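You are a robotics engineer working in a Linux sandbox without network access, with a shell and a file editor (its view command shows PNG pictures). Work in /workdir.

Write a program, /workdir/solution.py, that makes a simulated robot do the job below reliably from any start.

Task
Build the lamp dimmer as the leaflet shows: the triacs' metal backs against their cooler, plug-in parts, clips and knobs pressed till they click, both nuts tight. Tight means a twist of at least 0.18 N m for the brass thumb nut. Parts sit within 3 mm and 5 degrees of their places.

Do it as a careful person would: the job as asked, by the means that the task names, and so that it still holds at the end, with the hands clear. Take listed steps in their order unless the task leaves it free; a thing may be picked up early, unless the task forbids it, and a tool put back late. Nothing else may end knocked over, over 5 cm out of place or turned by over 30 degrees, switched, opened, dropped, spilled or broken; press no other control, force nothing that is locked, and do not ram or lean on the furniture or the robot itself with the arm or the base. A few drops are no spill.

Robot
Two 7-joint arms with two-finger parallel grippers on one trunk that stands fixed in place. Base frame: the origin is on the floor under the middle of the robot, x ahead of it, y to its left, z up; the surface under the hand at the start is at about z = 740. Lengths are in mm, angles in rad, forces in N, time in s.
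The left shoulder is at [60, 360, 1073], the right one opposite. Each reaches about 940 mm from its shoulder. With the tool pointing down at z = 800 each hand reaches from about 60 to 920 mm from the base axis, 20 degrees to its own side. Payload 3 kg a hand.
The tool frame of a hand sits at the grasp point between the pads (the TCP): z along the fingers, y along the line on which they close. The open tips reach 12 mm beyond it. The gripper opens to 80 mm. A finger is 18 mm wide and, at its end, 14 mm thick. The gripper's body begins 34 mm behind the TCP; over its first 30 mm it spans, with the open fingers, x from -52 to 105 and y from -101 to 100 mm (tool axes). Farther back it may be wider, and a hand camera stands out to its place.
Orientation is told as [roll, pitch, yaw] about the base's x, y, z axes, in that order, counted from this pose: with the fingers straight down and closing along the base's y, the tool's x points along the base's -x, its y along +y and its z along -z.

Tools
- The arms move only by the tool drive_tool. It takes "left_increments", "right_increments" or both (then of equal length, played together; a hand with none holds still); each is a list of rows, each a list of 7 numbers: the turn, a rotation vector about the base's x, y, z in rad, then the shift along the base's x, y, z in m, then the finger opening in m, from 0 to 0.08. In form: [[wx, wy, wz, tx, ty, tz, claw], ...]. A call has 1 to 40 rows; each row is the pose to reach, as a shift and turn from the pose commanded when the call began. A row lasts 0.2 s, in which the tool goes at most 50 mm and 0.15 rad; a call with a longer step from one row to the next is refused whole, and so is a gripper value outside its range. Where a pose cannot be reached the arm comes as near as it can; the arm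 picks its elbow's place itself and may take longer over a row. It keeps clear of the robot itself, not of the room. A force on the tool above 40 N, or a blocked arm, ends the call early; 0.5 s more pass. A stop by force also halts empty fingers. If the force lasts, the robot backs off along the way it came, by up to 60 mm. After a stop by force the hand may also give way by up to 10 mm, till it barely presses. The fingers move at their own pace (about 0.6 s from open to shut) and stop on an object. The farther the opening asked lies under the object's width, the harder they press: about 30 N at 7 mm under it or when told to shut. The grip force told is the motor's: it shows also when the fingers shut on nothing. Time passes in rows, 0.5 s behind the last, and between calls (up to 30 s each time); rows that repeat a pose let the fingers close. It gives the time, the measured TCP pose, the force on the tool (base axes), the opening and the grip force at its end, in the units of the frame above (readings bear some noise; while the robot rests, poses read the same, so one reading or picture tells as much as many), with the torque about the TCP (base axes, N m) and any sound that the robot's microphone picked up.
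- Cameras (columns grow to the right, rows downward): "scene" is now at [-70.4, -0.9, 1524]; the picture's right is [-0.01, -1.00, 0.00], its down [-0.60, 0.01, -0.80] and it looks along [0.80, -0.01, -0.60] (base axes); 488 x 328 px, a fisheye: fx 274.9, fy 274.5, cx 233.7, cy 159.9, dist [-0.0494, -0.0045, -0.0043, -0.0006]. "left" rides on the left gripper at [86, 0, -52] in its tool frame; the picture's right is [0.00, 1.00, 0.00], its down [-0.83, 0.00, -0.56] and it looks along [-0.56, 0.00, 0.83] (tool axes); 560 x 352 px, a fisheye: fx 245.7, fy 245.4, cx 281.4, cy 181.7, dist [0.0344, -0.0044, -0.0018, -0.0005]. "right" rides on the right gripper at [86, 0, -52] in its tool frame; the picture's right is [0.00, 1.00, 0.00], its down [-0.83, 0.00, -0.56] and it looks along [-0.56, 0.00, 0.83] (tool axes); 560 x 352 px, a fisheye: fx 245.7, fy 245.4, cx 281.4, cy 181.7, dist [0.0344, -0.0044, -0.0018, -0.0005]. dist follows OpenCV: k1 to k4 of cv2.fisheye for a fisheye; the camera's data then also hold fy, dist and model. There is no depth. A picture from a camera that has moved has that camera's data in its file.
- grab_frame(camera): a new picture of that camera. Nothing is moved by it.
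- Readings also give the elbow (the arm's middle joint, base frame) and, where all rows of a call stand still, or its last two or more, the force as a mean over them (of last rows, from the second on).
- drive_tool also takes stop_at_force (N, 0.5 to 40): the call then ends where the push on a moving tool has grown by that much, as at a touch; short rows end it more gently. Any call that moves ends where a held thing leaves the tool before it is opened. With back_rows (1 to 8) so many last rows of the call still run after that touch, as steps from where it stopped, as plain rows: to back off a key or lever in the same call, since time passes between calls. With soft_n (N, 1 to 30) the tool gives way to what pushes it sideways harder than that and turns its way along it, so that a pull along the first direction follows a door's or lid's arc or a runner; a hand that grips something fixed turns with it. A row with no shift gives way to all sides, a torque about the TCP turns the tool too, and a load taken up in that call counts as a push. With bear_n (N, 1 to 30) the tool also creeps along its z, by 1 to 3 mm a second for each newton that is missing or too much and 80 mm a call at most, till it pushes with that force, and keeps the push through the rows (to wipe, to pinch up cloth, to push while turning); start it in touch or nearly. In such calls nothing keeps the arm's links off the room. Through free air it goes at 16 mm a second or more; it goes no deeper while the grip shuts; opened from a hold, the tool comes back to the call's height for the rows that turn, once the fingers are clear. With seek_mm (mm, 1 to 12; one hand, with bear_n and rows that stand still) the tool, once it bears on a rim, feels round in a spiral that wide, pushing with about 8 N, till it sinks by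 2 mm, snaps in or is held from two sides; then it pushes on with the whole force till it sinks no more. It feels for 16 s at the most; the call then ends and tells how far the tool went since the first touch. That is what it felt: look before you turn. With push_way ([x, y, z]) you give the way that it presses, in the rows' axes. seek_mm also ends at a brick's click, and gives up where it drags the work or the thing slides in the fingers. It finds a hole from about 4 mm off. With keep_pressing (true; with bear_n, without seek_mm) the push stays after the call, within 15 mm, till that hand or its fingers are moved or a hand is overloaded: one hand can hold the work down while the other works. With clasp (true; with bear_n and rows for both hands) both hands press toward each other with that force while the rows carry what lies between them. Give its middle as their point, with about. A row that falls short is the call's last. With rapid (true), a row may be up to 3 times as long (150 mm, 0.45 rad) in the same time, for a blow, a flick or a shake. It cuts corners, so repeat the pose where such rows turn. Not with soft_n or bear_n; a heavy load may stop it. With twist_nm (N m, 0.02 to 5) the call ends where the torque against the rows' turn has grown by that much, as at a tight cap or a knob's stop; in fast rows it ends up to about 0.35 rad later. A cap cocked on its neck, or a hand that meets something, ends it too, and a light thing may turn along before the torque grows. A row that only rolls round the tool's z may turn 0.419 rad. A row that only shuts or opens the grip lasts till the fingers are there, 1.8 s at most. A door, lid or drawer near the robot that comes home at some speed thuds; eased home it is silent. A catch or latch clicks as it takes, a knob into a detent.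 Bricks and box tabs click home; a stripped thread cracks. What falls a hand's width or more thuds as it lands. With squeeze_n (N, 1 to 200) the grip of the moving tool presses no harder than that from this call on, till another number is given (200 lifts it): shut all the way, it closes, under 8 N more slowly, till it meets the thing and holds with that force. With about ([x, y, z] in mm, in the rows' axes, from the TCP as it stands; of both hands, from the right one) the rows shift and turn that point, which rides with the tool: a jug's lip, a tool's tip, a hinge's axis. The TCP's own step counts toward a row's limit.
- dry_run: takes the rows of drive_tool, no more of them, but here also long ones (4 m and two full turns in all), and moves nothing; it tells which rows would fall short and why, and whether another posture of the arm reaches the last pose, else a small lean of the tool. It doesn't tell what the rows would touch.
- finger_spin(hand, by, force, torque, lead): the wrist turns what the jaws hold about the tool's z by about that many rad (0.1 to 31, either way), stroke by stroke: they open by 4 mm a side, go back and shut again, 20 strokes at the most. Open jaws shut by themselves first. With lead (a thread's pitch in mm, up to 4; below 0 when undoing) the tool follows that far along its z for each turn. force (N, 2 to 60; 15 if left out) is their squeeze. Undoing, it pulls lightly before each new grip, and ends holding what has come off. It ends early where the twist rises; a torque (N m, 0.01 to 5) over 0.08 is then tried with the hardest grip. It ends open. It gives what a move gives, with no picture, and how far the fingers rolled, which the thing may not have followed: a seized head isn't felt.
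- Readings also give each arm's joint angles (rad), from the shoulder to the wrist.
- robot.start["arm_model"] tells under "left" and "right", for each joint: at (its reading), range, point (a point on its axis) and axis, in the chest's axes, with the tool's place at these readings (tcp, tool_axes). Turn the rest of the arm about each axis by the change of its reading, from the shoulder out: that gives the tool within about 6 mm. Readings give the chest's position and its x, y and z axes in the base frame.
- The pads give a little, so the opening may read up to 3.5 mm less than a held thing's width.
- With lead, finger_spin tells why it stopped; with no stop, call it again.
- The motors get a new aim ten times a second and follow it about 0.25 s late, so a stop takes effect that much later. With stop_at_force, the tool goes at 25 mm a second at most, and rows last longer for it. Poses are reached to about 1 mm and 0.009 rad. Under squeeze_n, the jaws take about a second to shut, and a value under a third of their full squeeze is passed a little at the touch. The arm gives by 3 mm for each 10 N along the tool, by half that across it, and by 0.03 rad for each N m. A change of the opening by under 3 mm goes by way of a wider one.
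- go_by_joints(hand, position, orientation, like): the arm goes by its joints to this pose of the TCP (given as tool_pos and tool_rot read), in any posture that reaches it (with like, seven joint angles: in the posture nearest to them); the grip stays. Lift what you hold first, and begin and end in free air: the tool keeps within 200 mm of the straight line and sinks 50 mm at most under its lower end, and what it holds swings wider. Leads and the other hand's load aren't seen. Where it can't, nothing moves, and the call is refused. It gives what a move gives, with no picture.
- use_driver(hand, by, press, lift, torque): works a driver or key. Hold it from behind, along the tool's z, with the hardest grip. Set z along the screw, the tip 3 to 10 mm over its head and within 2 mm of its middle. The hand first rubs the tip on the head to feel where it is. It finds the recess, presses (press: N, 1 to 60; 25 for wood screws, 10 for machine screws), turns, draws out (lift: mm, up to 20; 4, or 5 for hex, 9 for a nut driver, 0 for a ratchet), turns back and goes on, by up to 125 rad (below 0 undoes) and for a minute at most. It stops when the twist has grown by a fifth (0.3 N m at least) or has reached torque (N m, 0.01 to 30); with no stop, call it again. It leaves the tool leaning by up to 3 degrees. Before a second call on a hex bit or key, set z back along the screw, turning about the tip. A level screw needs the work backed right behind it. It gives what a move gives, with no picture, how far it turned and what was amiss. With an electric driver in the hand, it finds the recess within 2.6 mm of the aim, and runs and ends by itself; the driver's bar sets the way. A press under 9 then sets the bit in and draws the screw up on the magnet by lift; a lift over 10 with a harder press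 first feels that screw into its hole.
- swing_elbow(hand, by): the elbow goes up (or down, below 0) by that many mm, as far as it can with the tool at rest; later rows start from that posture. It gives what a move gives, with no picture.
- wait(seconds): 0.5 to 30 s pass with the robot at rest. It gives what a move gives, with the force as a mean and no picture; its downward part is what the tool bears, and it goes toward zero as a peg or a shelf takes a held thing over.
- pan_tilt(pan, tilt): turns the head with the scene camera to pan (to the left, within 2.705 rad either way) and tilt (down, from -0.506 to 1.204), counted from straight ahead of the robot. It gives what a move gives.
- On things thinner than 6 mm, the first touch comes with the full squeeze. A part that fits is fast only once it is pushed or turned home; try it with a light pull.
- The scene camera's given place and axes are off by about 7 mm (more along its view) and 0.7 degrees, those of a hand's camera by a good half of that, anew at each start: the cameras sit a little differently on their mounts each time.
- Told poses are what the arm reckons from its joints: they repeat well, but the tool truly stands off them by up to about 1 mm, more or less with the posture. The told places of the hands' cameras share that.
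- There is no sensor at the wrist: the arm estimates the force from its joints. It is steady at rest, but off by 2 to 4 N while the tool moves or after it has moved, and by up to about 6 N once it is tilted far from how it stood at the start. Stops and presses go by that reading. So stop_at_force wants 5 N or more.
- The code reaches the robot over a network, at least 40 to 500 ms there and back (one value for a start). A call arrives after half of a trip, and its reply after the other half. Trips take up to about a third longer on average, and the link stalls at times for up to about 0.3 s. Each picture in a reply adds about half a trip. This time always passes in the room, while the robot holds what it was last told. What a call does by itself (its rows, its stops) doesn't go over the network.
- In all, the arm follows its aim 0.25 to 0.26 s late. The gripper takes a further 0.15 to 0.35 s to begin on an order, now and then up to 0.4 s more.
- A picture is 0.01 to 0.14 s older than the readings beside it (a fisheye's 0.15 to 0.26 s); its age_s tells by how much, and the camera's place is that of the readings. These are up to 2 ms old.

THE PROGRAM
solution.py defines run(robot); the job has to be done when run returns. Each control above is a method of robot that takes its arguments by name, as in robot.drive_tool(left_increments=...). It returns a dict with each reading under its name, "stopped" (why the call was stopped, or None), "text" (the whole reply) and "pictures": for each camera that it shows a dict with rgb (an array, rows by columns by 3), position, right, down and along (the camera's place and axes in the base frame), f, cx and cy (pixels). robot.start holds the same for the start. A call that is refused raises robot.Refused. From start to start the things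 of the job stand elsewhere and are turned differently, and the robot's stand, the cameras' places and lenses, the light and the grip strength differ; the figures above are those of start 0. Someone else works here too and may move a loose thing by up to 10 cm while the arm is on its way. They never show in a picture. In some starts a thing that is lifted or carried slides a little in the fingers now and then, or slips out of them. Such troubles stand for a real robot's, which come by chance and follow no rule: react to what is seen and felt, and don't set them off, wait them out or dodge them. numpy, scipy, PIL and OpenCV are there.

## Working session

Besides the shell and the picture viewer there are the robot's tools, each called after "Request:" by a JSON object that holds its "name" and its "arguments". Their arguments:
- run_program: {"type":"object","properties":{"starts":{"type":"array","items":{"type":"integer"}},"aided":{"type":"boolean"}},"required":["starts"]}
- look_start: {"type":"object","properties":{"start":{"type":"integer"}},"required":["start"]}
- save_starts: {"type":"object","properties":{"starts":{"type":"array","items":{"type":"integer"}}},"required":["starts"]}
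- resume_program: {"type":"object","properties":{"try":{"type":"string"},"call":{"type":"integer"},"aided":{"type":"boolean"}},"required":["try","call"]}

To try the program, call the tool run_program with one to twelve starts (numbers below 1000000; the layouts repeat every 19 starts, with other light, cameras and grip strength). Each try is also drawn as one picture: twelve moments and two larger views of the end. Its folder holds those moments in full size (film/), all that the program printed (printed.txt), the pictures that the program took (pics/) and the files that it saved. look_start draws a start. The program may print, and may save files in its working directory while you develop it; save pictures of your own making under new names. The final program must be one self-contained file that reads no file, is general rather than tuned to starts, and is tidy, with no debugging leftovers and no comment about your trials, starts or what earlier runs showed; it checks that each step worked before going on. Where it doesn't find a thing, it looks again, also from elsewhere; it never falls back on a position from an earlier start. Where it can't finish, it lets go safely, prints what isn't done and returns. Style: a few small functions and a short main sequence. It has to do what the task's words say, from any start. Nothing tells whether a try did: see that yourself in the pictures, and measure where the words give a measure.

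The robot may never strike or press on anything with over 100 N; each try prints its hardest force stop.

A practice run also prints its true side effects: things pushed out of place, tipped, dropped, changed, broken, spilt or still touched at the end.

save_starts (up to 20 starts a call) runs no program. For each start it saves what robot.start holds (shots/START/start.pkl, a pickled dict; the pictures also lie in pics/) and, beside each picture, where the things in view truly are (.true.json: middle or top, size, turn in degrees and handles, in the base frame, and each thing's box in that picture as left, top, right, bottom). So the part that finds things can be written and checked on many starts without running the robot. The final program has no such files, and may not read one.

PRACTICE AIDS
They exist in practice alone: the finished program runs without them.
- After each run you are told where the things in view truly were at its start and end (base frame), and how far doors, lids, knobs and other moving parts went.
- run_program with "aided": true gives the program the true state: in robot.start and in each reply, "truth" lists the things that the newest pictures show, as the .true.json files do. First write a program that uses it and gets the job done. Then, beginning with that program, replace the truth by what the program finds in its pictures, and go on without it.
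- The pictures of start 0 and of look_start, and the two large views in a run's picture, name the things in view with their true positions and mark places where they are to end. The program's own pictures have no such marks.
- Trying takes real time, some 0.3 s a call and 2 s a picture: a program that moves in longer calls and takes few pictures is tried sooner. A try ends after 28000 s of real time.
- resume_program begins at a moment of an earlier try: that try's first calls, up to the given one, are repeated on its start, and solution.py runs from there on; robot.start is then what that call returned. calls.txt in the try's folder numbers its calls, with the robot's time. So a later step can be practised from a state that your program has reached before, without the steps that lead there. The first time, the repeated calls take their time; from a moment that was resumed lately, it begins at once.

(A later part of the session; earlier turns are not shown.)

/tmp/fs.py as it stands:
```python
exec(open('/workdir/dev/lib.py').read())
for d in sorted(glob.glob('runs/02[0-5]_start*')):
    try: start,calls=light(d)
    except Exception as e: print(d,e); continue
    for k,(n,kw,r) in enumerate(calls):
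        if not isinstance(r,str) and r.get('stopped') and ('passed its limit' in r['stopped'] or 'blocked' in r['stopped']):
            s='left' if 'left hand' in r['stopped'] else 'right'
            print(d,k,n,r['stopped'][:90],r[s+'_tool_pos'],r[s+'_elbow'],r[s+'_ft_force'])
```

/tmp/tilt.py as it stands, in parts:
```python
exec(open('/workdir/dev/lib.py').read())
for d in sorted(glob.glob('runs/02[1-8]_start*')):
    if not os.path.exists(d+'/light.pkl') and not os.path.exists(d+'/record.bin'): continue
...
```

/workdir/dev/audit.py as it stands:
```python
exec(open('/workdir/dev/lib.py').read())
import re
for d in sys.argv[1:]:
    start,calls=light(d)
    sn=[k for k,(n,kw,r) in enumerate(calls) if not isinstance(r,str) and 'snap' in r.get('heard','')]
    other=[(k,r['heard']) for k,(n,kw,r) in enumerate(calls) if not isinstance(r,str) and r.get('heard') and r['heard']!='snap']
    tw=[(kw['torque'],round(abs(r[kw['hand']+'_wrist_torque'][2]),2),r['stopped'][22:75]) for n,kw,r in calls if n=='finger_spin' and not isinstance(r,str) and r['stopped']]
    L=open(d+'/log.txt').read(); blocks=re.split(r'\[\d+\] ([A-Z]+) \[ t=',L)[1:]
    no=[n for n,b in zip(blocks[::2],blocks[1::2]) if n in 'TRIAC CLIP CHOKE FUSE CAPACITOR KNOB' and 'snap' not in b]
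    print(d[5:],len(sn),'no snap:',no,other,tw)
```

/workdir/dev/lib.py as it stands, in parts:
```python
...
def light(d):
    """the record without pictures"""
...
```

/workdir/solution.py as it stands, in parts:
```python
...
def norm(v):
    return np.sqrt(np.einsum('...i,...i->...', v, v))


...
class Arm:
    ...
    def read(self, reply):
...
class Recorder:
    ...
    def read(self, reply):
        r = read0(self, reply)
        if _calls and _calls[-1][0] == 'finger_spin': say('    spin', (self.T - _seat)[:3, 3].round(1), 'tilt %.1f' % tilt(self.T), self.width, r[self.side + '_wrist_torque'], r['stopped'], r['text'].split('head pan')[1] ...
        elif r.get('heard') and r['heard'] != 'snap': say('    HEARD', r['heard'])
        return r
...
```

Request:
{"name": "run_program", "arguments": {"starts": [106,63,59,72,73,62,38,52,75,41], "aided": true}}

```text
start 106: the program ran to its end; ended at 2047 s after 1099 calls; force stops 1, the hardest at 40 N; side effects: none; picture: runs/029_start106/film.png
truly, at the start (base frame, mm): dimmer board middle [660.0, -283.0, 795.0], turned -91.0 degrees; triac cooler middle [506.0, -270.0, 767.0], turned -94.0 degrees; dimmer cover middle [647.0, 374.0, 792.0], turned -54.0 degrees; power triac middle [440.0, -145.0, 766.0], turned -90.0 degrees; power triac middle [440.0, -190.0, 766.0], turned -90.0 degrees; spring clip middle [476.0, -161.0, 761.0], turned 14.0 degrees; spring clip middle [463.0, -227.0, 761.0], turned -113.0 degrees; ring choke middle [408.0, 231.0, 755.0], turned 65.0 degrees; ring choke middle [397.0, 415.0, 747.0], turned 168.0 degrees; mains capacitor middle [651.0, 165.0, 753.0], turned -7.0 degrees; mains capacitor middle [454.0, 53.0, 753.0], turned -3.0 degrees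; plug-in fuse middle [477.0, 403.0, 750.0], turned 94.0 degrees; brass thumb nut middle [369.0, -301.0, 747.0], turned -173.0 degrees; brass thumb nut middle [445.0, -337.0, 755.0], turned -169.0 degrees; dimmer knob middle [481.0, 190.0, 756.0], turned -50.0 degrees; dimmer knob middle [503.0, 235.0, 756.0], turned -90.0 degrees
truly, at the end (base frame, mm): dimmer board middle [555.0, 14.0, 805.0], turned -90.0 degrees; triac cooler middle [597.0, 15.0, 784.0], turned -90.0 degrees; dimmer cover middle [555.0, 15.0, 806.0], turned -90.0 degrees; power triac middle [581.0, -8.0, 788.0], turned -90.0 degrees; power triac middle [581.0, 36.0, 788.0], turned -90.0 degrees; spring clip middle [584.0, -7.0, 805.0], turned 91.0 degrees; spring clip middle [583.0, 37.0, 805.0], turned -89.0 degrees; ring choke middle [552.0, -44.0, 790.0], turned -90.0 degrees; ring choke middle [551.0, 72.0, 791.0], turned 90.0 degrees; mains capacitor middle [544.0, -7.0, 785.0], turned 90.0 degrees; plug-in fuse middle [512.0, 14.0, 784.0], turned -90.0 degrees; brass thumb nut middle [555.0, 100.0, 834.0], turned -115.0 degrees; brass thumb nut middle [555.0, -70.0, 834.0], turned -150.0 degrees; dimmer knob middle [512.0, 54.0, 838.0], turned -64.0 degrees; dimmer knob middle [512.0, -26.0, 838.0], turned 173.0 degrees
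Starting again with the board: the right arm did not get there: stopped (right hand): the held thing left the tool; the commanded pose is now the measured one
Starting again with the choke: the choke had no room to be taken
Starting again with the fuse: the fuse had no room to be taken
Starting again with the fuse: the fuse had no room to be taken
Starting again with the capacitor: the capacitor was not carried on: stopped in row 6 (right hand): the held thing left the tool; the commanded pose is now the measured one
Starting again with the capacitor: the capacitor had no room to be taken
The dimmer is built: all clicks were heard and both nuts are tight.
cpu 279 s, 434 MB

start 63: the program ran to its end; ended at 1831 s after 995 calls; force stops 0; side effects: none; picture: runs/029_start63/film.png
truly, at the start (base frame, mm): dimmer board middle [775.0, -195.0, 795.0], turned -90.0 degrees; triac cooler middle [668.0, -307.0, 760.0], turned 46.0 degrees; dimmer cover middle [783.0, 269.0, 794.0], turned -1.0 degrees; power triac middle [590.0, -95.0, 766.0], turned -90.0 degrees; power triac middle [590.0, -140.0, 766.0], turned -90.0 degrees; spring clip middle [609.0, -35.0, 761.0], turned -152.0 degrees; spring clip middle [633.0, -160.0, 761.0], turned 76.0 degrees; ring choke middle [539.0, -23.0, 747.0], turned -91.0 degrees; ring choke middle [816.0, 152.0, 755.0], turned -28.0 degrees; mains capacitor middle [626.0, 348.0, 753.0], turned -78.0 degrees; mains capacitor middle [557.0, 395.0, 753.0], turned 58.0 degrees; plug-in fuse middle [662.0, 450.0, 751.0], turned -103.0 degrees; brass thumb nut middle [590.0, -200.0, 755.0], turned 90.0 degrees; brass thumb nut middle [541.0, -231.0, 747.0], turned -90.0 degrees; dimmer knob middle [653.0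, 225.0, 756.0], turned -90.0 degrees; dimmer knob middle [632.0, 303.0, 756.0], turned 76.0 degrees
truly, at the end (base frame, mm): dimmer board middle [705.0, 64.0, 805.0], turned -90.0 degrees; triac cooler middle [746.0, 65.0, 784.0], turned -90.0 degrees; dimmer cover middle [705.0, 64.0, 806.0], turned -90.0 degrees; power triac middle [731.0, 42.0, 788.0], turned -89.0 degrees; spring clip middle [733.0, 43.0, 805.0], turned 91.0 degrees; spring clip middle [733.0, 87.0, 805.0], turned 91.0 degrees; ring choke middle [702.0, 6.0, 790.0], turned 90.0 degrees; ring choke middle [701.0, 122.0, 790.0], turned 90.0 degrees; mains capacitor middle [694.0, 85.0, 785.0], turned -90.0 degrees; mains capacitor middle [694.0, 44.0, 785.0], turned -90.0 degrees; plug-in fuse middle [662.0, 64.0, 785.0], turned -90.0 degrees; brass thumb nut middle [705.0, -21.0, 834.0], turned 47.0 degrees; brass thumb nut middle [705.0, 149.0, 834.0], turned -78.0 degrees; dimmer knob middle [661.0, 104.0, 838.0], turned -145.0 degrees; dimmer knob middle [662.0, 24.0, 838.0], turned 42.0 degrees
Starting again with the choke: the choke had no room to be taken
Starting again with the choke: the choke had no room to be taken
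Starting again with the choke: the choke had no room to be taken
Starting again with the choke: the choke had no room to be taken
The dimmer is built: all clicks were heard and both nuts are tight.
cpu 233 s, 416 MB

start 59: the program ran to its end; ended at 1736 s after 875 calls; force stops 0; side effects: none; picture: runs/029_start59/film.png
truly, at the start (base frame, mm): dimmer board middle [789.0, -361.0, 793.0], turned -92.0 degrees; triac cooler middle [621.0, -327.0, 762.0], turned -122.0 degrees; dimmer cover middle [703.0, 279.0, 794.0], turned -91.0 degrees; power triac middle [540.0, -195.0, 766.0], turned -90.0 degrees; power triac middle [540.0, -240.0, 766.0], turned -90.0 degrees; spring clip middle [637.0, -199.0, 761.0], turned -11.0 degrees; spring clip middle [646.0, -235.0, 761.0], turned -45.0 degrees; ring choke middle [476.0, 234.0, 747.0], turned 32.0 degrees; ring choke middle [490.0, 17.0, 747.0], turned -95.0 degrees; mains capacitor middle [495.0, 66.0, 748.0], turned 83.0 degrees; mains capacitor middle [489.0, 121.0, 753.0], turned -102.0 degrees; plug-in fuse middle [599.0, 335.0, 753.0], turned -96.0 degrees; brass thumb nut middle [476.0, -312.0, 747.0], turned 6.0 degrees; brass thumb nut middle [545.0, -409.0, 755.0], turned -92.0 degrees; dimmer knob middle [567.0, 104.0, 756.0], turned 89.0 degrees; dimmer knob middle [603.0, 185.0, 756.0], turned -90.0 degrees
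truly, at the end (base frame, mm): dimmer board middle [656.0, -35.0, 805.0], turned -90.0 degrees; triac cooler middle [697.0, -35.0, 784.0], turned -90.0 degrees; dimmer cover middle [655.0, -35.0, 806.0], turned -91.0 degrees; power triac middle [682.0, -57.0, 788.0], turned -90.0 degrees; power triac middle [682.0, -12.0, 788.0], turned -90.0 degrees; spring clip middle [684.0, -56.0, 805.0], turned 90.0 degrees; spring clip middle [684.0, -12.0, 805.0], turned -90.0 degrees; ring choke middle [652.0, 23.0, 790.0], turned 90.0 degrees; ring choke middle [652.0, -93.0, 790.0], turned -90.0 degrees; mains capacitor middle [645.0, -14.0, 785.0], turned 90.0 degrees; mains capacitor middle [645.0, -55.0, 785.0], turned 90.0 degrees; plug-in fuse middle [613.0, -34.0, 784.0], turned -90.0 degrees; brass thumb nut middle [655.0, -120.0, 834.0], turned -78.0 degrees; brass thumb nut middle [656.0, 50.0, 834.0], turned -92.0 degrees; dimmer knob middle [613.0, 5.0, 838.0], turned -21.0 degrees; dimmer knob middle [613.0, -75.0, 838.0], turned -79.0 degrees
Starting again with the choke: the choke had no room to be taken
Starting again with the choke: the choke had no room to be taken
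The dimmer is built: all clicks were heard and both nuts are tight.
cpu 192 s, 379 MB

start 72: the program ran to its end; ended at 1830 s after 925 calls; force stops 1, the hardest at 40 N; side effects: none; picture: runs/029_start72/film.png
truly, at the start (base frame, mm): dimmer board middle [846.0, -261.0, 795.0], turned 104.0 degrees; triac cooler middle [699.0, -289.0, 771.0], turned 80.0 degrees; dimmer cover middle [882.0, 315.0, 793.0], turned 97.0 degrees; power triac middle [640.0, -145.0, 766.0], turned -90.0 degrees; power triac middle [640.0, -190.0, 766.0], turned -90.0 degrees; spring clip middle [735.0, -142.0, 761.0], turned -34.0 degrees; spring clip middle [741.0, -184.0, 761.0], turned 45.0 degrees; ring choke middle [774.0, 166.0, 755.0], turned 164.0 degrees; ring choke middle [687.0, 399.0, 754.0], turned -96.0 degrees; mains capacitor middle [632.0, 56.0, 753.0], turned 112.0 degrees; mains capacitor middle [750.0, 256.0, 753.0], turned -116.0 degrees; plug-in fuse middle [879.0, 156.0, 753.0], turned -73.0 degrees; brass thumb nut middle [644.0, -283.0, 755.0], turned -124.0 degrees; brass thumb nut middle [611.0, -409.0, 747.0], turned 175.0 degrees; dimmer knob middle [708.0, 212.0, 756.0], turned 160.0 degrees; dimmer knob middle [705.0, 257.0, 756.0], turned 167.0 degrees
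truly, at the end (base frame, mm): dimmer board middle [755.0, 15.0, 805.0], turned -90.0 degrees; triac cooler middle [796.0, 15.0, 784.0], turned -90.0 degrees; dimmer cover middle [755.0, 17.0, 806.0], turned -90.0 degrees; power triac middle [781.0, -7.0, 788.0], turned -90.0 degrees; power triac middle [781.0, 37.0, 788.0], turned -90.0 degrees; spring clip middle [783.0, -7.0, 805.0], turned -89.0 degrees; spring clip middle [783.0, 37.0, 805.0], turned 91.0 degrees; ring choke middle [751.0, 73.0, 790.0], turned -90.0 degrees; ring choke middle [751.0, -43.0, 790.0], turned -90.0 degrees; mains capacitor middle [744.0, 36.0, 785.0], turned 90.0 degrees; mains capacitor middle [744.0, -6.0, 785.0], turned -90.0 degrees; plug-in fuse middle [712.0, 15.0, 784.0], turned -90.0 degrees; brass thumb nut middle [755.0, -69.0, 834.0], turned -129.0 degrees; brass thumb nut middle [754.0, 101.0, 834.0], turned 23.0 degrees; dimmer knob middle [712.0, 55.0, 838.0], turned 71.0 degrees; dimmer knob middle [712.0, -25.0, 838.0], turned 110.0 degrees
Starting again with the fuse: the fuse had no room to be taken
Starting again with the nut: the nut had no room to be taken
The dimmer is built: all clicks were heard and both nuts are tight.
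cpu 247 s, 423 MB

start 73: the program ran to its end; ended at 1991 s after 1083 calls; force stops 0; side effects: none; picture: runs/029_start73/film.png
truly, at the start (base frame, mm): dimmer board middle [706.0, -326.0, 795.0], turned 76.0 degrees; triac cooler middle [531.0, -401.0, 760.0], turned -82.0 degrees; dimmer cover middle [675.0, 282.0, 794.0], turned -73.0 degrees; power triac middle [490.0, -195.0, 766.0], turned -90.0 degrees; power triac middle [490.0, -240.0, 766.0], turned -90.0 degrees; spring clip middle [599.0, -186.0, 761.0], turned 37.0 degrees; spring clip middle [580.0, -281.0, 761.0], turned 154.0 degrees; ring choke middle [547.0, 180.0, 761.0], turned 75.0 degrees; ring choke middle [762.0, 9.0, 759.0], turned -38.0 degrees; mains capacitor middle [473.0, 267.0, 753.0], turned -155.0 degrees; mains capacitor middle [543.0, 305.0, 753.0], turned -21.0 degrees; plug-in fuse middle [477.0, 36.0, 753.0], turned 111.0 degrees; brass thumb nut middle [426.0, -306.0, 747.0], turned -124.0 degrees; brass thumb nut middle [458.0, -366.0, 755.0], turned 73.0 degrees; dimmer knob middle [543.0, 137.0, 756.0], turned -25.0 degrees; dimmer knob middle [552.0, 225.0, 756.0], turned -8.0 degrees
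truly, at the end (base frame, mm): dimmer board middle [605.0, -36.0, 805.0], turned -90.0 degrees; triac cooler middle [646.0, -36.0, 784.0], turned -90.0 degrees; dimmer cover middle [605.0, -36.0, 806.0], turned -90.0 degrees; power triac middle [631.0, -58.0, 788.0], turned -90.0 degrees; power triac middle [631.0, -14.0, 788.0], turned -90.0 degrees; spring clip middle [633.0, -58.0, 805.0], turned 90.0 degrees; spring clip middle [633.0, -14.0, 805.0], turned 89.0 degrees; ring choke middle [601.0, -94.0, 790.0], turned -90.0 degrees; ring choke middle [601.0, 22.0, 790.0], turned -90.0 degrees; mains capacitor middle [594.0, -15.0, 785.0], turned 90.0 degrees; mains capacitor middle [594.0, -56.0, 785.0], turned 90.0 degrees; plug-in fuse middle [562.0, -36.0, 784.0], turned -90.0 degrees; brass thumb nut middle [605.0, -120.0, 834.0], turned -153.0 degrees; brass thumb nut middle [606.0, 50.0, 834.0], turned 132.0 degrees; dimmer knob middle [562.0, 4.0, 838.0], turned 45.0 degrees; dimmer knob middle [562.0, -76.0, 838.0], turned -88.0 degrees
Starting again with the choke: the choke was not carried on: stopped in row 6 (left hand): the held thing left the tool; the commanded pose is now the measured one
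Starting again with the choke: the choke had no room to be taken
Starting again with the capacitor: the capacitor had no room to be taken
Starting again with the capacitor: the capacitor cannot be handed over as it sits
The dimmer is built: all clicks were heard and both nuts are tight.
cpu 240 s, 421 MB

start 62: the program ran to its end; ended at 1934 s after 992 calls; force stops 0; side effects: none; picture: runs/029_start62/film.png
truly, at the start (base frame, mm): dimmer board middle [721.0, -177.0, 795.0], turned 122.0 degrees; triac cooler middle [535.0, -229.0, 760.0], turned -77.0 degrees; dimmer cover middle [719.0, 412.0, 793.0], turned -167.0 degrees; power triac middle [490.0, -95.0, 766.0], turned -90.0 degrees; power triac middle [490.0, -140.0, 766.0], turned -90.0 degrees; spring clip middle [550.0, -95.0, 763.0], turned -90.0 degrees; spring clip middle [592.0, -147.0, 761.0], turned 129.0 degrees; ring choke middle [427.0, 408.0, 747.0], turned 77.0 degrees; ring choke middle [460.0, 70.0, 755.0], turned 77.0 degrees; mains capacitor middle [706.0, 109.0, 753.0], turned 78.0 degrees; mains capacitor middle [759.0, 281.0, 752.0], turned 32.0 degrees; plug-in fuse middle [528.0, 440.0, 753.0], turned -85.0 degrees; brass thumb nut middle [443.0, -114.0, 749.0], turned -150.0 degrees; brass thumb nut middle [443.0, -373.0, 747.0], turned -1.0 degrees; dimmer knob middle [661.0, 229.0, 756.0], turned 156.0 degrees; dimmer knob middle [574.0, 252.0, 756.0], turned 163.0 degrees
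truly, at the end (base frame, mm): dimmer board middle [605.0, 65.0, 805.0], turned -90.0 degrees; triac cooler middle [647.0, 65.0, 784.0], turned -90.0 degrees; dimmer cover middle [605.0, 66.0, 806.0], turned -90.0 degrees; power triac middle [631.0, 44.0, 788.0], turned -90.0 degrees; power triac middle [632.0, 88.0, 788.0], turned -90.0 degrees; spring clip middle [634.0, 43.0, 805.0], turned -90.0 degrees; spring clip middle [634.0, 87.0, 805.0], turned 90.0 degrees; ring choke middle [602.0, 7.0, 790.0], turned 90.0 degrees; ring choke middle [602.0, 123.0, 790.0], turned 90.0 degrees; mains capacitor middle [595.0, 87.0, 785.0], turned 90.0 degrees; mains capacitor middle [594.0, 45.0, 785.0], turned -90.0 degrees; plug-in fuse middle [562.0, 66.0, 784.0], turned -90.0 degrees; brass thumb nut middle [605.0, -20.0, 834.0], turned -50.0 degrees; brass thumb nut middle [605.0, 150.0, 834.0], turned 59.0 degrees; dimmer knob middle [562.0, 25.0, 838.0], turned -126.0 degrees; dimmer knob middle [563.0, 105.0, 838.0], turned -74.0 degrees
Starting again with the cooler: the cooler is not where it was
Starting again with the choke: the left arm did not get there: stopped (left hand): the held thing left the tool; the commanded pose is now the measured one
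Starting again with the choke: the choke had no room to be taken
Starting again with the capacitor: the capacitor had no room to be taken
Starting again with the knob: the left arm did not get there: stopped (left hand): the held thing left the tool; the commanded pose is now the measured one
The dimmer is built: all clicks were heard and both nuts are tight.
cpu 217 s, 395 MB

start 38: the program ran to its end; ended at 2167 s after 969 calls; force stops 1, the hardest at 40 N; side effects: none; picture: runs/029_start38/film.png
truly, at the start (base frame, mm): dimmer board middle [826.0, -248.0, 795.0], turned -62.0 degrees; triac cooler middle [663.0, -258.0, 760.0], turned 5.0 degrees; dimmer cover middle [842.0, 322.0, 794.0], turned 176.0 degrees; power triac middle [590.0, -145.0, 766.0], turned -90.0 degrees; power triac middle [590.0, -190.0, 766.0], turned -90.0 degrees; spring clip middle [625.0, -113.0, 761.0], turned 64.0 degrees; spring clip middle [672.0, -184.0, 761.0], turned -136.0 degrees; ring choke middle [810.0, -66.0, 755.0], turned -47.0 degrees; ring choke middle [558.0, 356.0, 755.0], turned -94.0 degrees; mains capacitor middle [566.0, 306.0, 753.0], turned 152.0 degrees; mains capacitor middle [597.0, 107.0, 753.0], turned -104.0 degrees; plug-in fuse middle [604.0, 380.0, 753.0], turned -115.0 degrees; brass thumb nut middle [566.0, -258.0, 755.0], turned -106.0 degrees; brass thumb nut middle [574.0, -375.0, 749.0], turned 111.0 degrees; dimmer knob middle [653.0, 175.0, 756.0], turned -90.0 degrees; dimmer knob middle [621.0, 260.0, 756.0], turned -13.0 degrees
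truly, at the end (base frame, mm): dimmer board middle [706.0, 15.0, 805.0], turned -90.0 degrees; triac cooler middle [748.0, 15.0, 784.0], turned -90.0 degrees; dimmer cover middle [706.0, 14.0, 806.0], turned -90.0 degrees; power triac middle [732.0, -7.0, 788.0], turned -90.0 degrees; power triac middle [732.0, 37.0, 788.0], turned -90.0 degrees; spring clip middle [734.0, -7.0, 805.0], turned 89.0 degrees; spring clip middle [734.0, 37.0, 805.0], turned -90.0 degrees; ring choke middle [703.0, -43.0, 791.0], turned -90.0 degrees; ring choke middle [703.0, 73.0, 791.0], turned 90.0 degrees; mains capacitor middle [695.0, -6.0, 785.0], turned -90.0 degrees; mains capacitor middle [695.0, 35.0, 785.0], turned 90.0 degrees; plug-in fuse middle [663.0, 15.0, 784.0], turned -90.0 degrees; brass thumb nut middle [706.0, -71.0, 834.0], turned 137.0 degrees; brass thumb nut middle [706.0, 99.0, 834.0], turned -78.0 degrees; dimmer knob middle [663.0, 55.0, 838.0], turned 11.0 degrees; dimmer knob middle [663.0, -25.0, 838.0], turned 99.0 degrees
Starting again with the choke: the choke had no room to be taken
Starting again with the choke: the choke had no room to be taken
Starting again with the choke: the choke had no room to be taken
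Starting again with the capacitor: the capacitor is not where it was
The dimmer is built: all clicks were heard and both nuts are tight.
cpu 225 s, 374 MB

start 52: the program ran to its end; ended at 1735 s after 898 calls; force stops 0; side effects: none; picture: runs/029_start52/film.png
truly, at the start (base frame, mm): dimmer board middle [689.0, -177.0, 795.0], turned -37.0 degrees; triac cooler middle [551.0, -240.0, 771.0], turned -90.0 degrees; dimmer cover middle [719.0, 390.0, 793.0], turned -72.0 degrees; power triac middle [490.0, -95.0, 766.0], turned -90.0 degrees; power triac middle [490.0, -140.0, 766.0], turned -90.0 degrees; spring clip middle [550.0, -95.0, 763.0], turned -90.0 degrees; spring clip middle [550.0, -140.0, 763.0], turned -90.0 degrees; ring choke middle [485.0, 452.0, 753.0], turned -99.0 degrees; ring choke middle [692.0, 234.0, 755.0], turned -125.0 degrees; mains capacitor middle [446.0, 72.0, 749.0], turned 113.0 degrees; mains capacitor middle [466.0, 312.0, 753.0], turned 50.0 degrees; plug-in fuse middle [716.0, 121.0, 753.0], turned -117.0 degrees; brass thumb nut middle [490.0, -200.0, 755.0], turned 90.0 degrees; brass thumb nut middle [443.0, -235.0, 749.0], turned 53.0 degrees; dimmer knob middle [529.0, 227.0, 756.0], turned -172.0 degrees; dimmer knob middle [526.0, 343.0, 756.0], turned 36.0 degrees
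truly, at the end (base frame, mm): dimmer board middle [605.0, 66.0, 805.0], turned -90.0 degrees; triac cooler middle [646.0, 66.0, 784.0], turned -90.0 degrees; dimmer cover middle [605.0, 66.0, 806.0], turned -90.0 degrees; power triac middle [631.0, 44.0, 788.0], turned -90.0 degrees; power triac middle [631.0, 88.0, 788.0], turned -90.0 degrees; spring clip middle [633.0, 44.0, 805.0], turned -90.0 degrees; spring clip middle [632.0, 88.0, 805.0], turned -90.0 degrees; ring choke middle [601.0, 8.0, 790.0], turned -90.0 degrees; ring choke middle [601.0, 124.0, 790.0], turned 90.0 degrees; mains capacitor middle [594.0, 87.0, 785.0], turned 90.0 degrees; mains capacitor middle [594.0, 46.0, 785.0], turned -90.0 degrees; plug-in fuse middle [562.0, 66.0, 784.0], turned -90.0 degrees; brass thumb nut middle [605.0, -19.0, 834.0], turned 18.0 degrees; brass thumb nut middle [604.0, 151.0, 834.0], turned -54.0 degrees; dimmer knob middle [562.0, 106.0, 838.0], turned -168.0 degrees; dimmer knob middle [562.0, 26.0, 838.0], turned 60.0 degrees
Starting again with the choke: the choke had no room to be taken
Starting again with the capacitor: the capacitor had no room to be taken
The dimmer is built: all clicks were heard and both nuts are tight.
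cpu 185 s, 325 MB

start 75: the program ran to its end; ended at 1885 s after 986 calls; force stops 0; side effects: none; picture: runs/029_start75/film.png
truly, at the start (base frame, mm): dimmer board middle [632.0, -249.0, 795.0], turned 67.0 degrees; triac cooler middle [501.0, -240.0, 771.0], turned -90.0 degrees; dimmer cover middle [617.0, 325.0, 794.0], turned -90.0 degrees; power triac middle [440.0, -95.0, 766.0], turned -90.0 degrees; power triac middle [440.0, -140.0, 766.0], turned -90.0 degrees; spring clip middle [547.0, -109.0, 761.0], turned 139.0 degrees; spring clip middle [499.0, -174.0, 761.0], turned -179.0 degrees; ring choke middle [401.0, 201.0, 753.0], turned 6.0 degrees; ring choke middle [700.0, 77.0, 755.0], turned 43.0 degrees; mains capacitor middle [453.0, 479.0, 745.0], turned -41.0 degrees; mains capacitor middle [524.0, 481.0, 745.0], turned 119.0 degrees; plug-in fuse middle [446.0, 396.0, 764.0], turned 31.0 degrees; brass thumb nut middle [448.0, -251.0, 755.0], turned -53.0 degrees; brass thumb nut middle [452.0, -325.0, 749.0], turned 54.0 degrees; dimmer knob middle [519.0, 207.0, 756.0], turned -118.0 degrees; dimmer knob middle [517.0, 310.0, 756.0], turned 75.0 degrees
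truly, at the end (base frame, mm): dimmer board middle [555.0, 65.0, 805.0], turned -90.0 degrees; triac cooler middle [597.0, 65.0, 784.0], turned -90.0 degrees; dimmer cover middle [554.0, 67.0, 806.0], turned -90.0 degrees; power triac middle [581.0, 44.0, 788.0], turned -90.0 degrees; power triac middle [581.0, 87.0, 788.0], turned -90.0 degrees; spring clip middle [583.0, 43.0, 805.0], turned 90.0 degrees; spring clip middle [583.0, 87.0, 805.0], turned 90.0 degrees; ring choke middle [551.0, 7.0, 790.0], turned -90.0 degrees; ring choke middle [551.0, 123.0, 790.0], turned 90.0 degrees; mains capacitor middle [544.0, 45.0, 785.0], turned 90.0 degrees; mains capacitor middle [544.0, 86.0, 785.0], turned 90.0 degrees; plug-in fuse middle [512.0, 65.0, 784.0], turned 90.0 degrees; brass thumb nut middle [554.0, -19.0, 834.0], turned 52.0 degrees; brass thumb nut middle [555.0, 151.0, 834.0], turned 88.0 degrees; dimmer knob middle [512.0, 105.0, 838.0], turned 137.0 degrees; dimmer knob middle [512.0, 25.0, 838.0], turned 30.0 degrees
Starting again with the fuse: no clear way for the right arm
Starting again with the fuse: the fuse has slid too far in the fingers
Starting again with the fuse: the right arm did not get there: stopped (right hand): the held thing left the tool; the commanded pose is now the measured one
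Starting again with the cover: the left arm did not get there: stopped (left hand): the held thing left the tool; the commanded pose is now the measured one
The dimmer is built: all clicks were heard and both nuts are tight.
cpu 215 s, 372 MB

start 41: the program ran to its end; ended at 2337 s after 1031 calls; force stops 0; side effects: none; picture: runs/029_start41/film.png
truly, at the start (base frame, mm): dimmer board middle [653.0, -254.0, 795.0], turned 36.0 degrees; triac cooler middle [501.0, -240.0, 771.0], turned -90.0 degrees; dimmer cover middle [644.0, 398.0, 794.0], turned 119.0 degrees; power triac middle [440.0, -95.0, 766.0], turned -90.0 degrees; power triac middle [440.0, -140.0, 766.0], turned -90.0 degrees; spring clip middle [518.0, -70.0, 761.0], turned 111.0 degrees; spring clip middle [520.0, -142.0, 761.0], turned -82.0 degrees; ring choke middle [459.0, 150.0, 755.0], turned -4.0 degrees; ring choke middle [405.0, 43.0, 754.0], turned -5.0 degrees; mains capacitor middle [431.0, 363.0, 757.0], turned 172.0 degrees; mains capacitor middle [371.0, 109.0, 745.0], turned 179.0 degrees; plug-in fuse middle [422.0, 156.0, 753.0], turned 170.0 degrees; brass thumb nut middle [393.0, -263.0, 749.0], turned -42.0 degrees; brass thumb nut middle [463.0, -325.0, 749.0], turned 158.0 degrees; dimmer knob middle [612.0, 217.0, 756.0], turned -150.0 degrees; dimmer knob middle [503.0, 285.0, 756.0], turned -90.0 degrees
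truly, at the end (base frame, mm): dimmer board middle [555.0, 64.0, 805.0], turned -90.0 degrees; triac cooler middle [596.0, 65.0, 784.0], turned -89.0 degrees; dimmer cover middle [555.0, 65.0, 806.0], turned -90.0 degrees; power triac middle [581.0, 42.0, 788.0], turned -90.0 degrees; power triac middle [581.0, 86.0, 788.0], turned -90.0 degrees; spring clip middle [583.0, 43.0, 805.0], turned 91.0 degrees; spring clip middle [582.0, 87.0, 805.0], turned -90.0 degrees; ring choke middle [551.0, 122.0, 790.0], turned 90.0 degrees; ring choke middle [551.0, 6.0, 790.0], turned -90.0 degrees; mains capacitor middle [544.0, 43.0, 785.0], turned 90.0 degrees; mains capacitor middle [544.0, 85.0, 785.0], turned 90.0 degrees; plug-in fuse middle [512.0, 64.0, 784.0], turned 90.0 degrees; brass thumb nut middle [554.0, -20.0, 834.0], turned -118.0 degrees; brass thumb nut middle [555.0, 150.0, 834.0], turned 32.0 degrees; dimmer knob middle [512.0, 104.0, 838.0], turned 106.0 degrees; dimmer knob middle [512.0, 24.0, 838.0], turned -93.0 degrees
Starting again with the cooler: the right arm did not get there: stopped (right hand): the held thing left the tool; the commanded pose is now the measured one
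Starting again with the fuse: no clear way for the left arm
Starting again with the knob: the left arm did not get there: stopped (left hand): the held thing left the tool; the commanded pose is now the measured one
The dimmer is built: all clicks were heard and both nuts are tight.
cpu 222 s, 391 MB
```

```bash
cd /workdir && cp /tmp/final_029.py solution.py; export OMP_NUM_THREADS=1 OPENBLAS_NUM_THREADS=1 && sed -i "s/02\[0-5\]_start/029_start/" /tmp/fs.py && python3 /tmp/fs.py; sed -i "s/02\[1-8\]_start/029_start/" /tmp/tilt.py; python3 /tmp/tilt.py | cut -c1-260; python3 dev/audit.py runs/029_start* | cut -c1-260; cat > /tmp/pr2.py <<'E'
exec(open('/workdir/dev/lib.py').read())
for d in sorted(glob.glob('runs/029_start*')):
    start,calls=light(d)
    for k,(n,kw,r) in enumerate(calls):
        if n=='drive_tool' and not isinstance(r,str) and kw.get('stop_at_force')==15:
            s='left' if 'left_increments' in kw else 'right'
            if r[s+'_width']>1: continue
            P=np.array(r[s+'_tool_pos'])
            def tl(j):
                rr=calls[j][2]
                c=[t for t in rr.get('truth') or [] if t['name']=='power triac' and norm((np.array(t['centre'])-P)[:2])<8]
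                return '%s z%.1f F%.0f %s%s'%(c[0]['tilt'] if c else None,rr[s+'_tool_pos'][2],rr[s+'_ft_force'][2],'' if not rr['stopped'] else 'LIMIT' if 'limit' in rr['stopped'] else 's',rr.get('heard',''))
            print(d[5:],k,s[0],[tl(j) for j in range(k-1,k+3)])
E
python3 /tmp/pr2.py
```

```text
runs/029_start106 119 drive_tool stopped in row 1 (left hand): the force on the tool passed its limit at 40 N (the readings [544.0, 13.0, 784.0] [263.2, 207.9, 1278.0] [1.0, 0.4, 2.0]
runs/029_start38 528 drive_tool stopped in row 5 (right hand): the force on the tool passed its limit at 40 N (the reading [656.9, 14.9, 792.8] [292.0, -201.1, 1239.1] [-2.1, 2.0, 1.8]
runs/029_start41 1030 drive_tool stopped in row 4 (right hand): the arm was blocked (upper arm on something outside); the c [279.5, -71.4, 993.7] [113.9, -441.0, 1384.9] [2.4, 0.7, 0.1]
runs/029_start72 441 drive_tool stopped in row 1 (right hand): the force on the tool passed its limit at 40 N (the reading [751.8, -46.1, 806.1] [348.1, -255.1, 1186.9] [0.2, -1.0, 2.7]
029_start106 {} {'tria-': [(156, 1), (167, 6), (168, 1), (185, 0), (206, 1), (207, 0), (761, 1), (762, 0)], 'tria+': [(206, 1), (207, 0), (208, 1), (216, 3), (217, 8), (218, 1), (236, 0), (254, 1), (255, 0), (761, 1), (762, 0)]}
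029_start38 {} {'tria-': [(102, 0), (113, 6), (114, 0)], 'tria+': [(147, 0), (157, 1), (158, 6), (159, 1), (175, 0), (725, 1), (743, 0)]}
029_start41 {'capa+': 2, 'capa-': 2} {}
029_start52 {'capa-': 2} {'tria-': [(105, 0), (114, 2), (115, 6), (116, 1), (142, 0), (152, 1), (153, 0), (561, 1), (562, 0)], 'tria+': [(152, 1), (153, 0), (162, 2), (163, 7), (164, 1), (180, 0), (561, 1), (562, 0)]}
029_start59 {'capa-': 2} {'tria-': [(110, 1), (111, 0), (119, 3), (120, 8), (121, 1), (143, 0), (159, 1), (160, 0), (622, 1), (623, 0)], 'tria+': [(159, 0), (160, 1), (161, 0), (169, 3), (170, 7), (171, 1), (186, 0), (622, 1), (623, 0)]}
029_start62 {'capa-': 3} {'tria-': [(105, 0), (115, 2), (116, 5), (117, 0), (685, 1), (686, 0)], 'tria+': [(153, 0), (162, 1), (163, 6), (164, 0), (685, 1), (686, 0)]}
029_start63 {'chok-': 2} {'tria-': [(116, 0), (125, 1), (126, 6), (127, 1), (151, 0)], 'tria+': [(168, 0), (178, 6), (179, 1), (194, 0)]}
029_start72 {'capa+': 2} {'tria-': [(105, 0), (114, 2), (115, 6), (116, 0), (317, 1), (318, 0)], 'tria+': [(152, 0), (161, 2), (162, 6), (163, 1), (175, 0)]}
029_start73 {'fuse': 2, 'capa+': 2, 'capa-': 2} {'tria-': [(108, 0), (119, 5), (120, 1), (142, 0), (694, 1), (695, 0)], 'tria+': [(156, 0), (165, 1), (166, 7), (167, 0), (694, 1), (695, 0)]}
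029_start75 {} {'tria-': [(105, 0), (115, 2), (116, 7), (117, 1), (139, 0), (160, 1), (161, 0)], 'tria+': [(161, 0), (171, 3), (172, 7), (173, 1), (188, 0)]}
[{'name': 'triac cooler', 'centre': [597.0, 65.0, 784.0], 'size': [92.0, 24.0, 43.0], 'yaw': -90.0, 'tilt': 0, 'foot_top_z': [763.0, 806.0]}, {'name': 'power triac', 'centre': [582.0, 44.0, 788.0], 'size': [16.0, 5.0, 33.0], 'yaw': -90.0, 'tilt': 0, 'foot_top_
029_start106 11 no snap: [] [] [(0.32, 0.0, ' rose to the torque asked for'), (0.32, 0.16, ' rose to the torque asked for')]
029_start38 11 no snap: [] [] [(0.32, 0.24, ' rose to the torque asked for'), (0.32, 0.35, ' rose to the torque asked for')]
029_start41 11 no snap: [] [(907, 'thud')] [(0.23, 0.05, ' rose to the torque asked for'), (0.23, 0.29, ' rose to the torque asked for')]
029_start52 11 no snap: [] [] [(0.32, 0.03, ' rose to the torque asked for'), (0.32, 0.06, ' rose to the torque asked for')]
029_start59 11 no snap: [] [] [(0.23, 0.13, ' rose to the torque asked for'), (0.23, 0.21, ' rose to the torque asked for')]
029_start62 11 no snap: [] [(871, 'thud')] [(0.32, 0.01, ' rose to the torque asked for'), (0.23, 0.1, ' rose to the torque asked for')]
029_start63 11 no snap: [] [] [(0.32, 0.12, ' rose to the torque asked for'), (0.32, 0.07, ' rose to the torque asked for')]
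029_start72 11 no snap: [] [] [(0.32, 0.06, ' rose to the torque asked for'), (0.32, 0.13, ' rose to the torque asked for')]
029_start73 11 no snap: [] [] [(0.23, 0.08, ' rose to the torque asked for'), (0.32, 0.18, ' rose to the torque asked for')]
029_start75 11 no snap: [] [(466, 'thud')] [(0.23, 0.09, ' rose to the torque asked for'), (0.32, 0.1, ' rose to the torque asked for')]
029_start106 166 l ['1 z828.9 F2 ', '1 z817.5 F11 ', '6 z816.9 F31 ', '1 z850.6 F1 ']
029_start106 216 l ['1 z829.1 F2 ', '3 z817.4 F11 ', '8 z817.1 F32 ', '1 z850.3 F1 ']
029_start38 112 r ['0 z828.3 F-0 ', '0 z817.3 F6 ', '6 z816.7 F26 ', '0 z850.5 F-1 ']
029_start38 157 r ['0 z828.6 F-0 ', '1 z817.1 F5 ', '6 z816.4 F22 ', '1 z849.4 F-1 ']
029_start38 542 r ['None z821.1 F-1 ', 'None z809.3 F9 snap', 'None z854.1 F-3 ', 'None z924.5 F0 ']
029_start41 116 l ['1 z828.4 F0 ', '0 z817.3 F8 ', '1 z817.5 F5 s', '1 z866.2 F-0 ']
029_start41 168 l ['0 z829.0 F1 ', '2 z817.2 F9 ', '1 z817.3 F5 s', '0 z865.7 F0 ']
029_start52 114 l ['0 z829.3 F0 ', '2 z817.3 F10 ', '6 z816.9 F29 ', '1 z850.8 F-1 ']
029_start52 162 l ['0 z828.6 F-0 ', '2 z817.4 F9 ', '7 z817.0 F29 ', '1 z851.1 F-0 ']
029_start59 119 l ['0 z828.8 F1 ', '3 z817.2 F8 ', '8 z816.7 F24 ', '1 z851.2 F-0 ']
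029_start59 169 r ['0 z829.2 F0 ', '3 z817.7 F9 ', '7 z817.3 F26 ', '1 z849.5 F-0 ']
029_start62 115 r ['0 z828.5 F0 ', '2 z816.8 F9 ', '5 z816.3 F28 ', '0 z849.1 F-2 ']
029_start62 162 r ['0 z828.4 F1 ', '1 z816.9 F8 ', '6 z816.4 F28 ', '0 z850.1 F-1 ']
029_start63 125 l ['0 z828.6 F1 ', '1 z817.2 F8 ', '6 z816.7 F24 ', '1 z849.8 F0 ']
029_start63 177 l ['0 z828.5 F2 ', '0 z817.2 F8 ', '6 z816.4 F26 ', '1 z850.8 F-1 ']
029_start63 574 l ['None z832.4 F2 ', 'None z821.2 F2 ssnap', 'None z871.2 F-1 ', 'None z940.9 F1 ']
029_start72 114 l ['0 z828.1 F1 ', '2 z819.0 F10 ', '6 z818.1 F26 ', '0 z850.0 F-1 ']
029_start72 161 l ['0 z829.3 F2 ', '2 z817.6 F9 ', '6 z817.3 F24 ', '1 z851.0 F-0 ']
029_start72 547 r ['None z820.8 F2 ', 'None z809.3 F8 snap', 'None z855.1 F1 ', 'None z924.9 F1 ']
029_start73 118 l ['0 z828.1 F1 ', '0 z817.1 F9 ', '5 z816.5 F28 ', '1 z849.7 F0 ']
029_start73 165 r ['0 z827.4 F2 ', '1 z817.2 F12 ', '7 z816.4 F30 ', '0 z849.4 F-0 ']
029_start75 115 r ['0 z828.0 F2 ', '2 z817.3 F10 ', '7 z816.6 F29 ', '1 z849.4 F0 ']
029_start75 171 l ['0 z828.2 F2 ', '3 z817.1 F11 ', '7 z816.6 F33 ', '1 z849.5 F1 ']
```

```bash
cd /workdir && export OMP_NUM_THREADS=1 OPENBLAS_NUM_THREADS=1 && cat dev/lg.sh; for a in "106 108 126" "38 520 535" "72 434 448" "41 1015 1035"; do set -- $a; echo "== $a"; awk -v a=$2 -v b=$3 '{n=substr($1,2)+0} n>=a&&n<=b' runs/029_start$1/log.txt | cut -c1-230; done; cat > /tmp/c.py <<'E'
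exec(open('/workdir/dev/lib.py').read())
for s,a,b in (106,116,121),(38,526,530),(72,438,443),(41,1022,1031):
    start,calls=light('runs/029_start%d'%s); print('==',s)
    for k in range(a,min(b+1,len(calls))):
        n,kw,r=calls[k]
        h='left' if 'left_increments' in kw or kw.get('hand')=='left' else 'right'
        o={x:(np.round(y,2).tolist() if x in('like','position') else y) for x,y in kw.items() if 'incr' not in x and x not in('orientation','hand')}
        if isinstance(r,str): print(k,n,h,o,'REFUSED',r[:150]); continue
        if n=='grab_frame': continue
        print(k,n,h,o,len(kw.get(h+'_increments',[])),r[h+'_tool_pos'],r[h+'_ft_force'],r[h+'_joint angles'] if s==41 else '',r[h+'_elbow'] if s==41 else '',(r['stopped'] or '')[:110])
E
python3 /tmp/c.py
```

```text
#!/bin/bash
# lg.sh RUN FROM TO : log lines between call numbers
awk -v a=$2 -v b=$3 '{n=substr($1,2)+0} n>=a && n<=b' runs/$1/log.txt | sed -E 's/ +/ /g' | cut -c1-${4:-150}
== 106 108 126
[110]    8 in_hand board 1.9/0.65 moved 0.8 mm 0.4 deg true [0.8, 0.2, 0.1] tilt 0/0
[115]    9 in_hand board 1.6/0.66 moved 0.6 mm 0.3 deg true [0.1, -0.1, 0.4] tilt 0/0
[119]     push 7 N went 72.4 of 74.6 off [ 0.3 -0.3  0.3] F [ 1. -1.  4.] w 9.9  
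[119]   misfit [ 0.3 -0.3  0.3] 0.1 0.2879284222063916
[123]    10 put_in board 2.5/0.66 moved 0.2 mm 0.2 deg true [-0.3, 0.2, -0.4] tilt 0/0
[123]   misfit [ 0.2 -0.2  0.4] 0.1 0.3783593970772472
[123] TRIAC [ t=213 ]
== 38 520 535
[524]    83 in_hand fuse 2.4/0.61 moved 0.5 mm 0.6 deg true [0.3, 0.5, -0.4] tilt 0/1
[528]     push 7 N went 5.8 of 14.7 off [-0.9  1.1  6.9] F [-2. -1.  1.] w 23.5 stop 
[529]     push 15 N went 5.1 of 10.9 off [-0.9 -0.1  1.9] F [-2.  2.  2.] w 23.5 stop 
[530]     push 28 N went 0.3 of 9.9 off [-0.9  0.1  1.6] F [-7. -4. 19.] w 23.5  
[532]    84 in_hand fuse 2.1/0.40 moved 0.6 mm 0.5 deg true [1.1, 0.5, -0.7] tilt 0/0
[532]   misfit [-0.4 -0.4  1.7] 0.9 1.722766542482077
== 72 434 448
[434]    72 in_hand choke 1.7/0.49 moved 0.4 mm 1.2 deg true [0.8, 2.6, -0.9] tilt 6/1
[438]     push 7 N went 5.0 of 15.1 off [0.4 0.4 8.1] F [0. 0. 0.] w 23.9 stop 
[439]     push 15 N went 0.1 of 12.1 off [0.9 0.3 8. ] F [0. 1. 3.] w 23.9 stop 
[440]     bear {'bear_n': 12, 'seek_mm': 3, 'push_way': [0, 0, -1], 'rest': 4} off [ 0.1 -1.9  0.3] [1. 0. 1.] ['heard: snap', 'stopped in row 5 (right hand): it sank and bears again, or is held from two sides; the commanded pose 
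[441]     push 12 N went 0.1 of 2.3 off [ 0.2 -1.9  0.2] F [-1. -0.  5.] w 24.1  
[445]    73 put_in choke 2.1/0.50 moved 1.6 mm 1.4 deg true [0.5, 0.7, -0.0] tilt 0/0
[445]   misfit [ 0.  -0.2  0. ] 0.7 0.02319876004037269
[445] FUSE [ t=703 ]
== 41 1015 1035
[1017]    144 in_hand knob 2.5/0.66 moved 0.3 mm 0.7 deg true [0.4, -0.1, -0.9] tilt 1/0
[1021]     push 7 N went 6.6 of 19.8 off [ 0.  -0.2 11.2] F [0. 1. 1.] w 21.6 stop 
[1022]     push 15 N went 10.5 of 15.2 off [ 0.2 -0.1  0.7] F [-6.  4. 11.] w 21.6  snap
[1026]    145 put_in knob 2.9/0.79 moved 0.4 mm 2.8 deg true [-0.0, -0.6, -0.6] tilt 0/0
[1026]   misfit [-0.1 -0.2  0.5] 2.5 0.4564964451569722
[1026]   -- clear_hands
[1031] TROUBLE no clear way for the right arm
== 106
116 drive_tool left {} 2 [543.8, 13.4, 856.9] [-0.1, -0.1, 0.5]   
117 drive_tool left {} 2 [544.0, 13.4, 856.5] [-0.3, -1.0, 0.9]   
118 drive_tool left {'stop_at_force': 7} 27 [544.5, 13.0, 784.1] [0.9, -0.6, 3.9]   
119 drive_tool left {} 1 [544.0, 13.0, 784.0] [1.0, 0.4, 2.0]   stopped in row 1 (left hand): the force on the tool passed its limit at 40 N (the readings are from after the 
120 drive_tool left {} 3 [543.8, 3.6, 843.0] [1.0, -1.7, 1.3]   
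== 38
526 drive_tool right {} 2 [657.1, 15.0, 803.7] [-2.4, 0.3, 1.0]   
527 drive_tool right {'stop_at_force': 7} 7 [656.9, 16.1, 797.9] [-1.8, -0.8, 1.0]   stopped in row 5 (right hand): the force on the tool changed by as much as was asked; the commanded pose now l
528 drive_tool right {'stop_at_force': 15} 6 [656.9, 14.9, 792.8] [-2.1, 2.0, 1.8]   stopped in row 5 (right hand): the force on the tool passed its limit at 40 N (the readings are from after the
529 drive_tool right {'stop_at_force': 28} 6 [656.8, 15.1, 792.5] [-7.4, -3.8, 19.0]   
== 72
438 drive_tool right {'stop_at_force': 15} 7 [752.8, -43.6, 814.6] [0.4, 1.4, 3.2]   stopped in row 6 (right hand): the force on the tool changed by as much as was asked; the commanded pose now l
439 drive_tool right {'bear_n': 12, 'seek_mm': 3, 'push_way': [0, 0, -1]} 5 [751.9, -45.8, 806.9] [1.4, 0.2, 1.4]   stopped in row 5 (right hand): it sank and bears again, or is held from two sides; the commanded pose is now t
440 drive_tool right {'stop_at_force': 12} 3 [752.0, -45.8, 806.8] [-0.6, -0.5, 5.3]   
441 drive_tool right {} 1 [751.8, -46.1, 806.1] [0.2, -1.0, 2.7]   stopped in row 1 (right hand): the force on the tool passed its limit at 40 N (the readings are from after the
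442 drive_tool right {} 5 [750.9, -59.4, 865.0] [1.5, 0.8, 2.0]   
== 41
1022 drive_tool left {} 1 [511.9, 24.4, 845.7] [-1.0, 0.4, 0.2] [0.606, 0.4, 0.031, 2.173, -0.023, 0.569, 0.122] [221.9, 244.0, 1332.0] 
1023 drive_tool left {} 4 [512.2, 24.4, 900.1] [-0.5, 1.2, -0.8] [0.6, 0.288, 0.038, 2.169, -0.017, 0.686, 0.117] [196.9, 262.0, 1353.1] 
1026 drive_tool left {} 1 [512.2, 24.2, 900.2] [-0.1, 0.9, -1.3] [0.6, 0.288, 0.038, 2.169, -0.017, 0.686, 0.117] [196.9, 262.0, 1353.1] 
1027 go_by_joints left {'position': [430.0, 350.0, 1030.0], 'like': [0.02, -0.5, 0.0, 2.68, 0.0, 0.96, 0.02]} 0 [430.2, 350.3, 1030.6] [-0.2, -0.6, 0.1] [0.024, -0.504, 0.002, 2.686, 0.003, 0.958, 0.028] [-20.9, 361.8, 1389.1] 
1028 drive_tool right {} 1 [294.2, -57.6, 953.8] [1.9, 0.1, 1.3] [1.232, -0.279, -0.091, 2.765, 2.086, -0.084, -2.021] [64.2, -370.1, 1399.0] 
1029 drive_tool right {} 1 [294.2, -57.6, 953.8] [2.5, 0.2, 1.6] [1.232, -0.279, -0.091, 2.765, 2.086, -0.084, -2.021] [64.2, -370.1, 1399.0] 
1030 drive_tool right {} 4 [279.5, -71.4, 993.7] [2.4, 0.7, 0.1] [1.724, -0.499, -0.517, 2.77, 2.07, -0.363, -2.065] [113.9, -441.0, 1384.9] stopped in row 4 (right hand): the arm was blocked (upper arm on something outside); the commanded pose is now
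```

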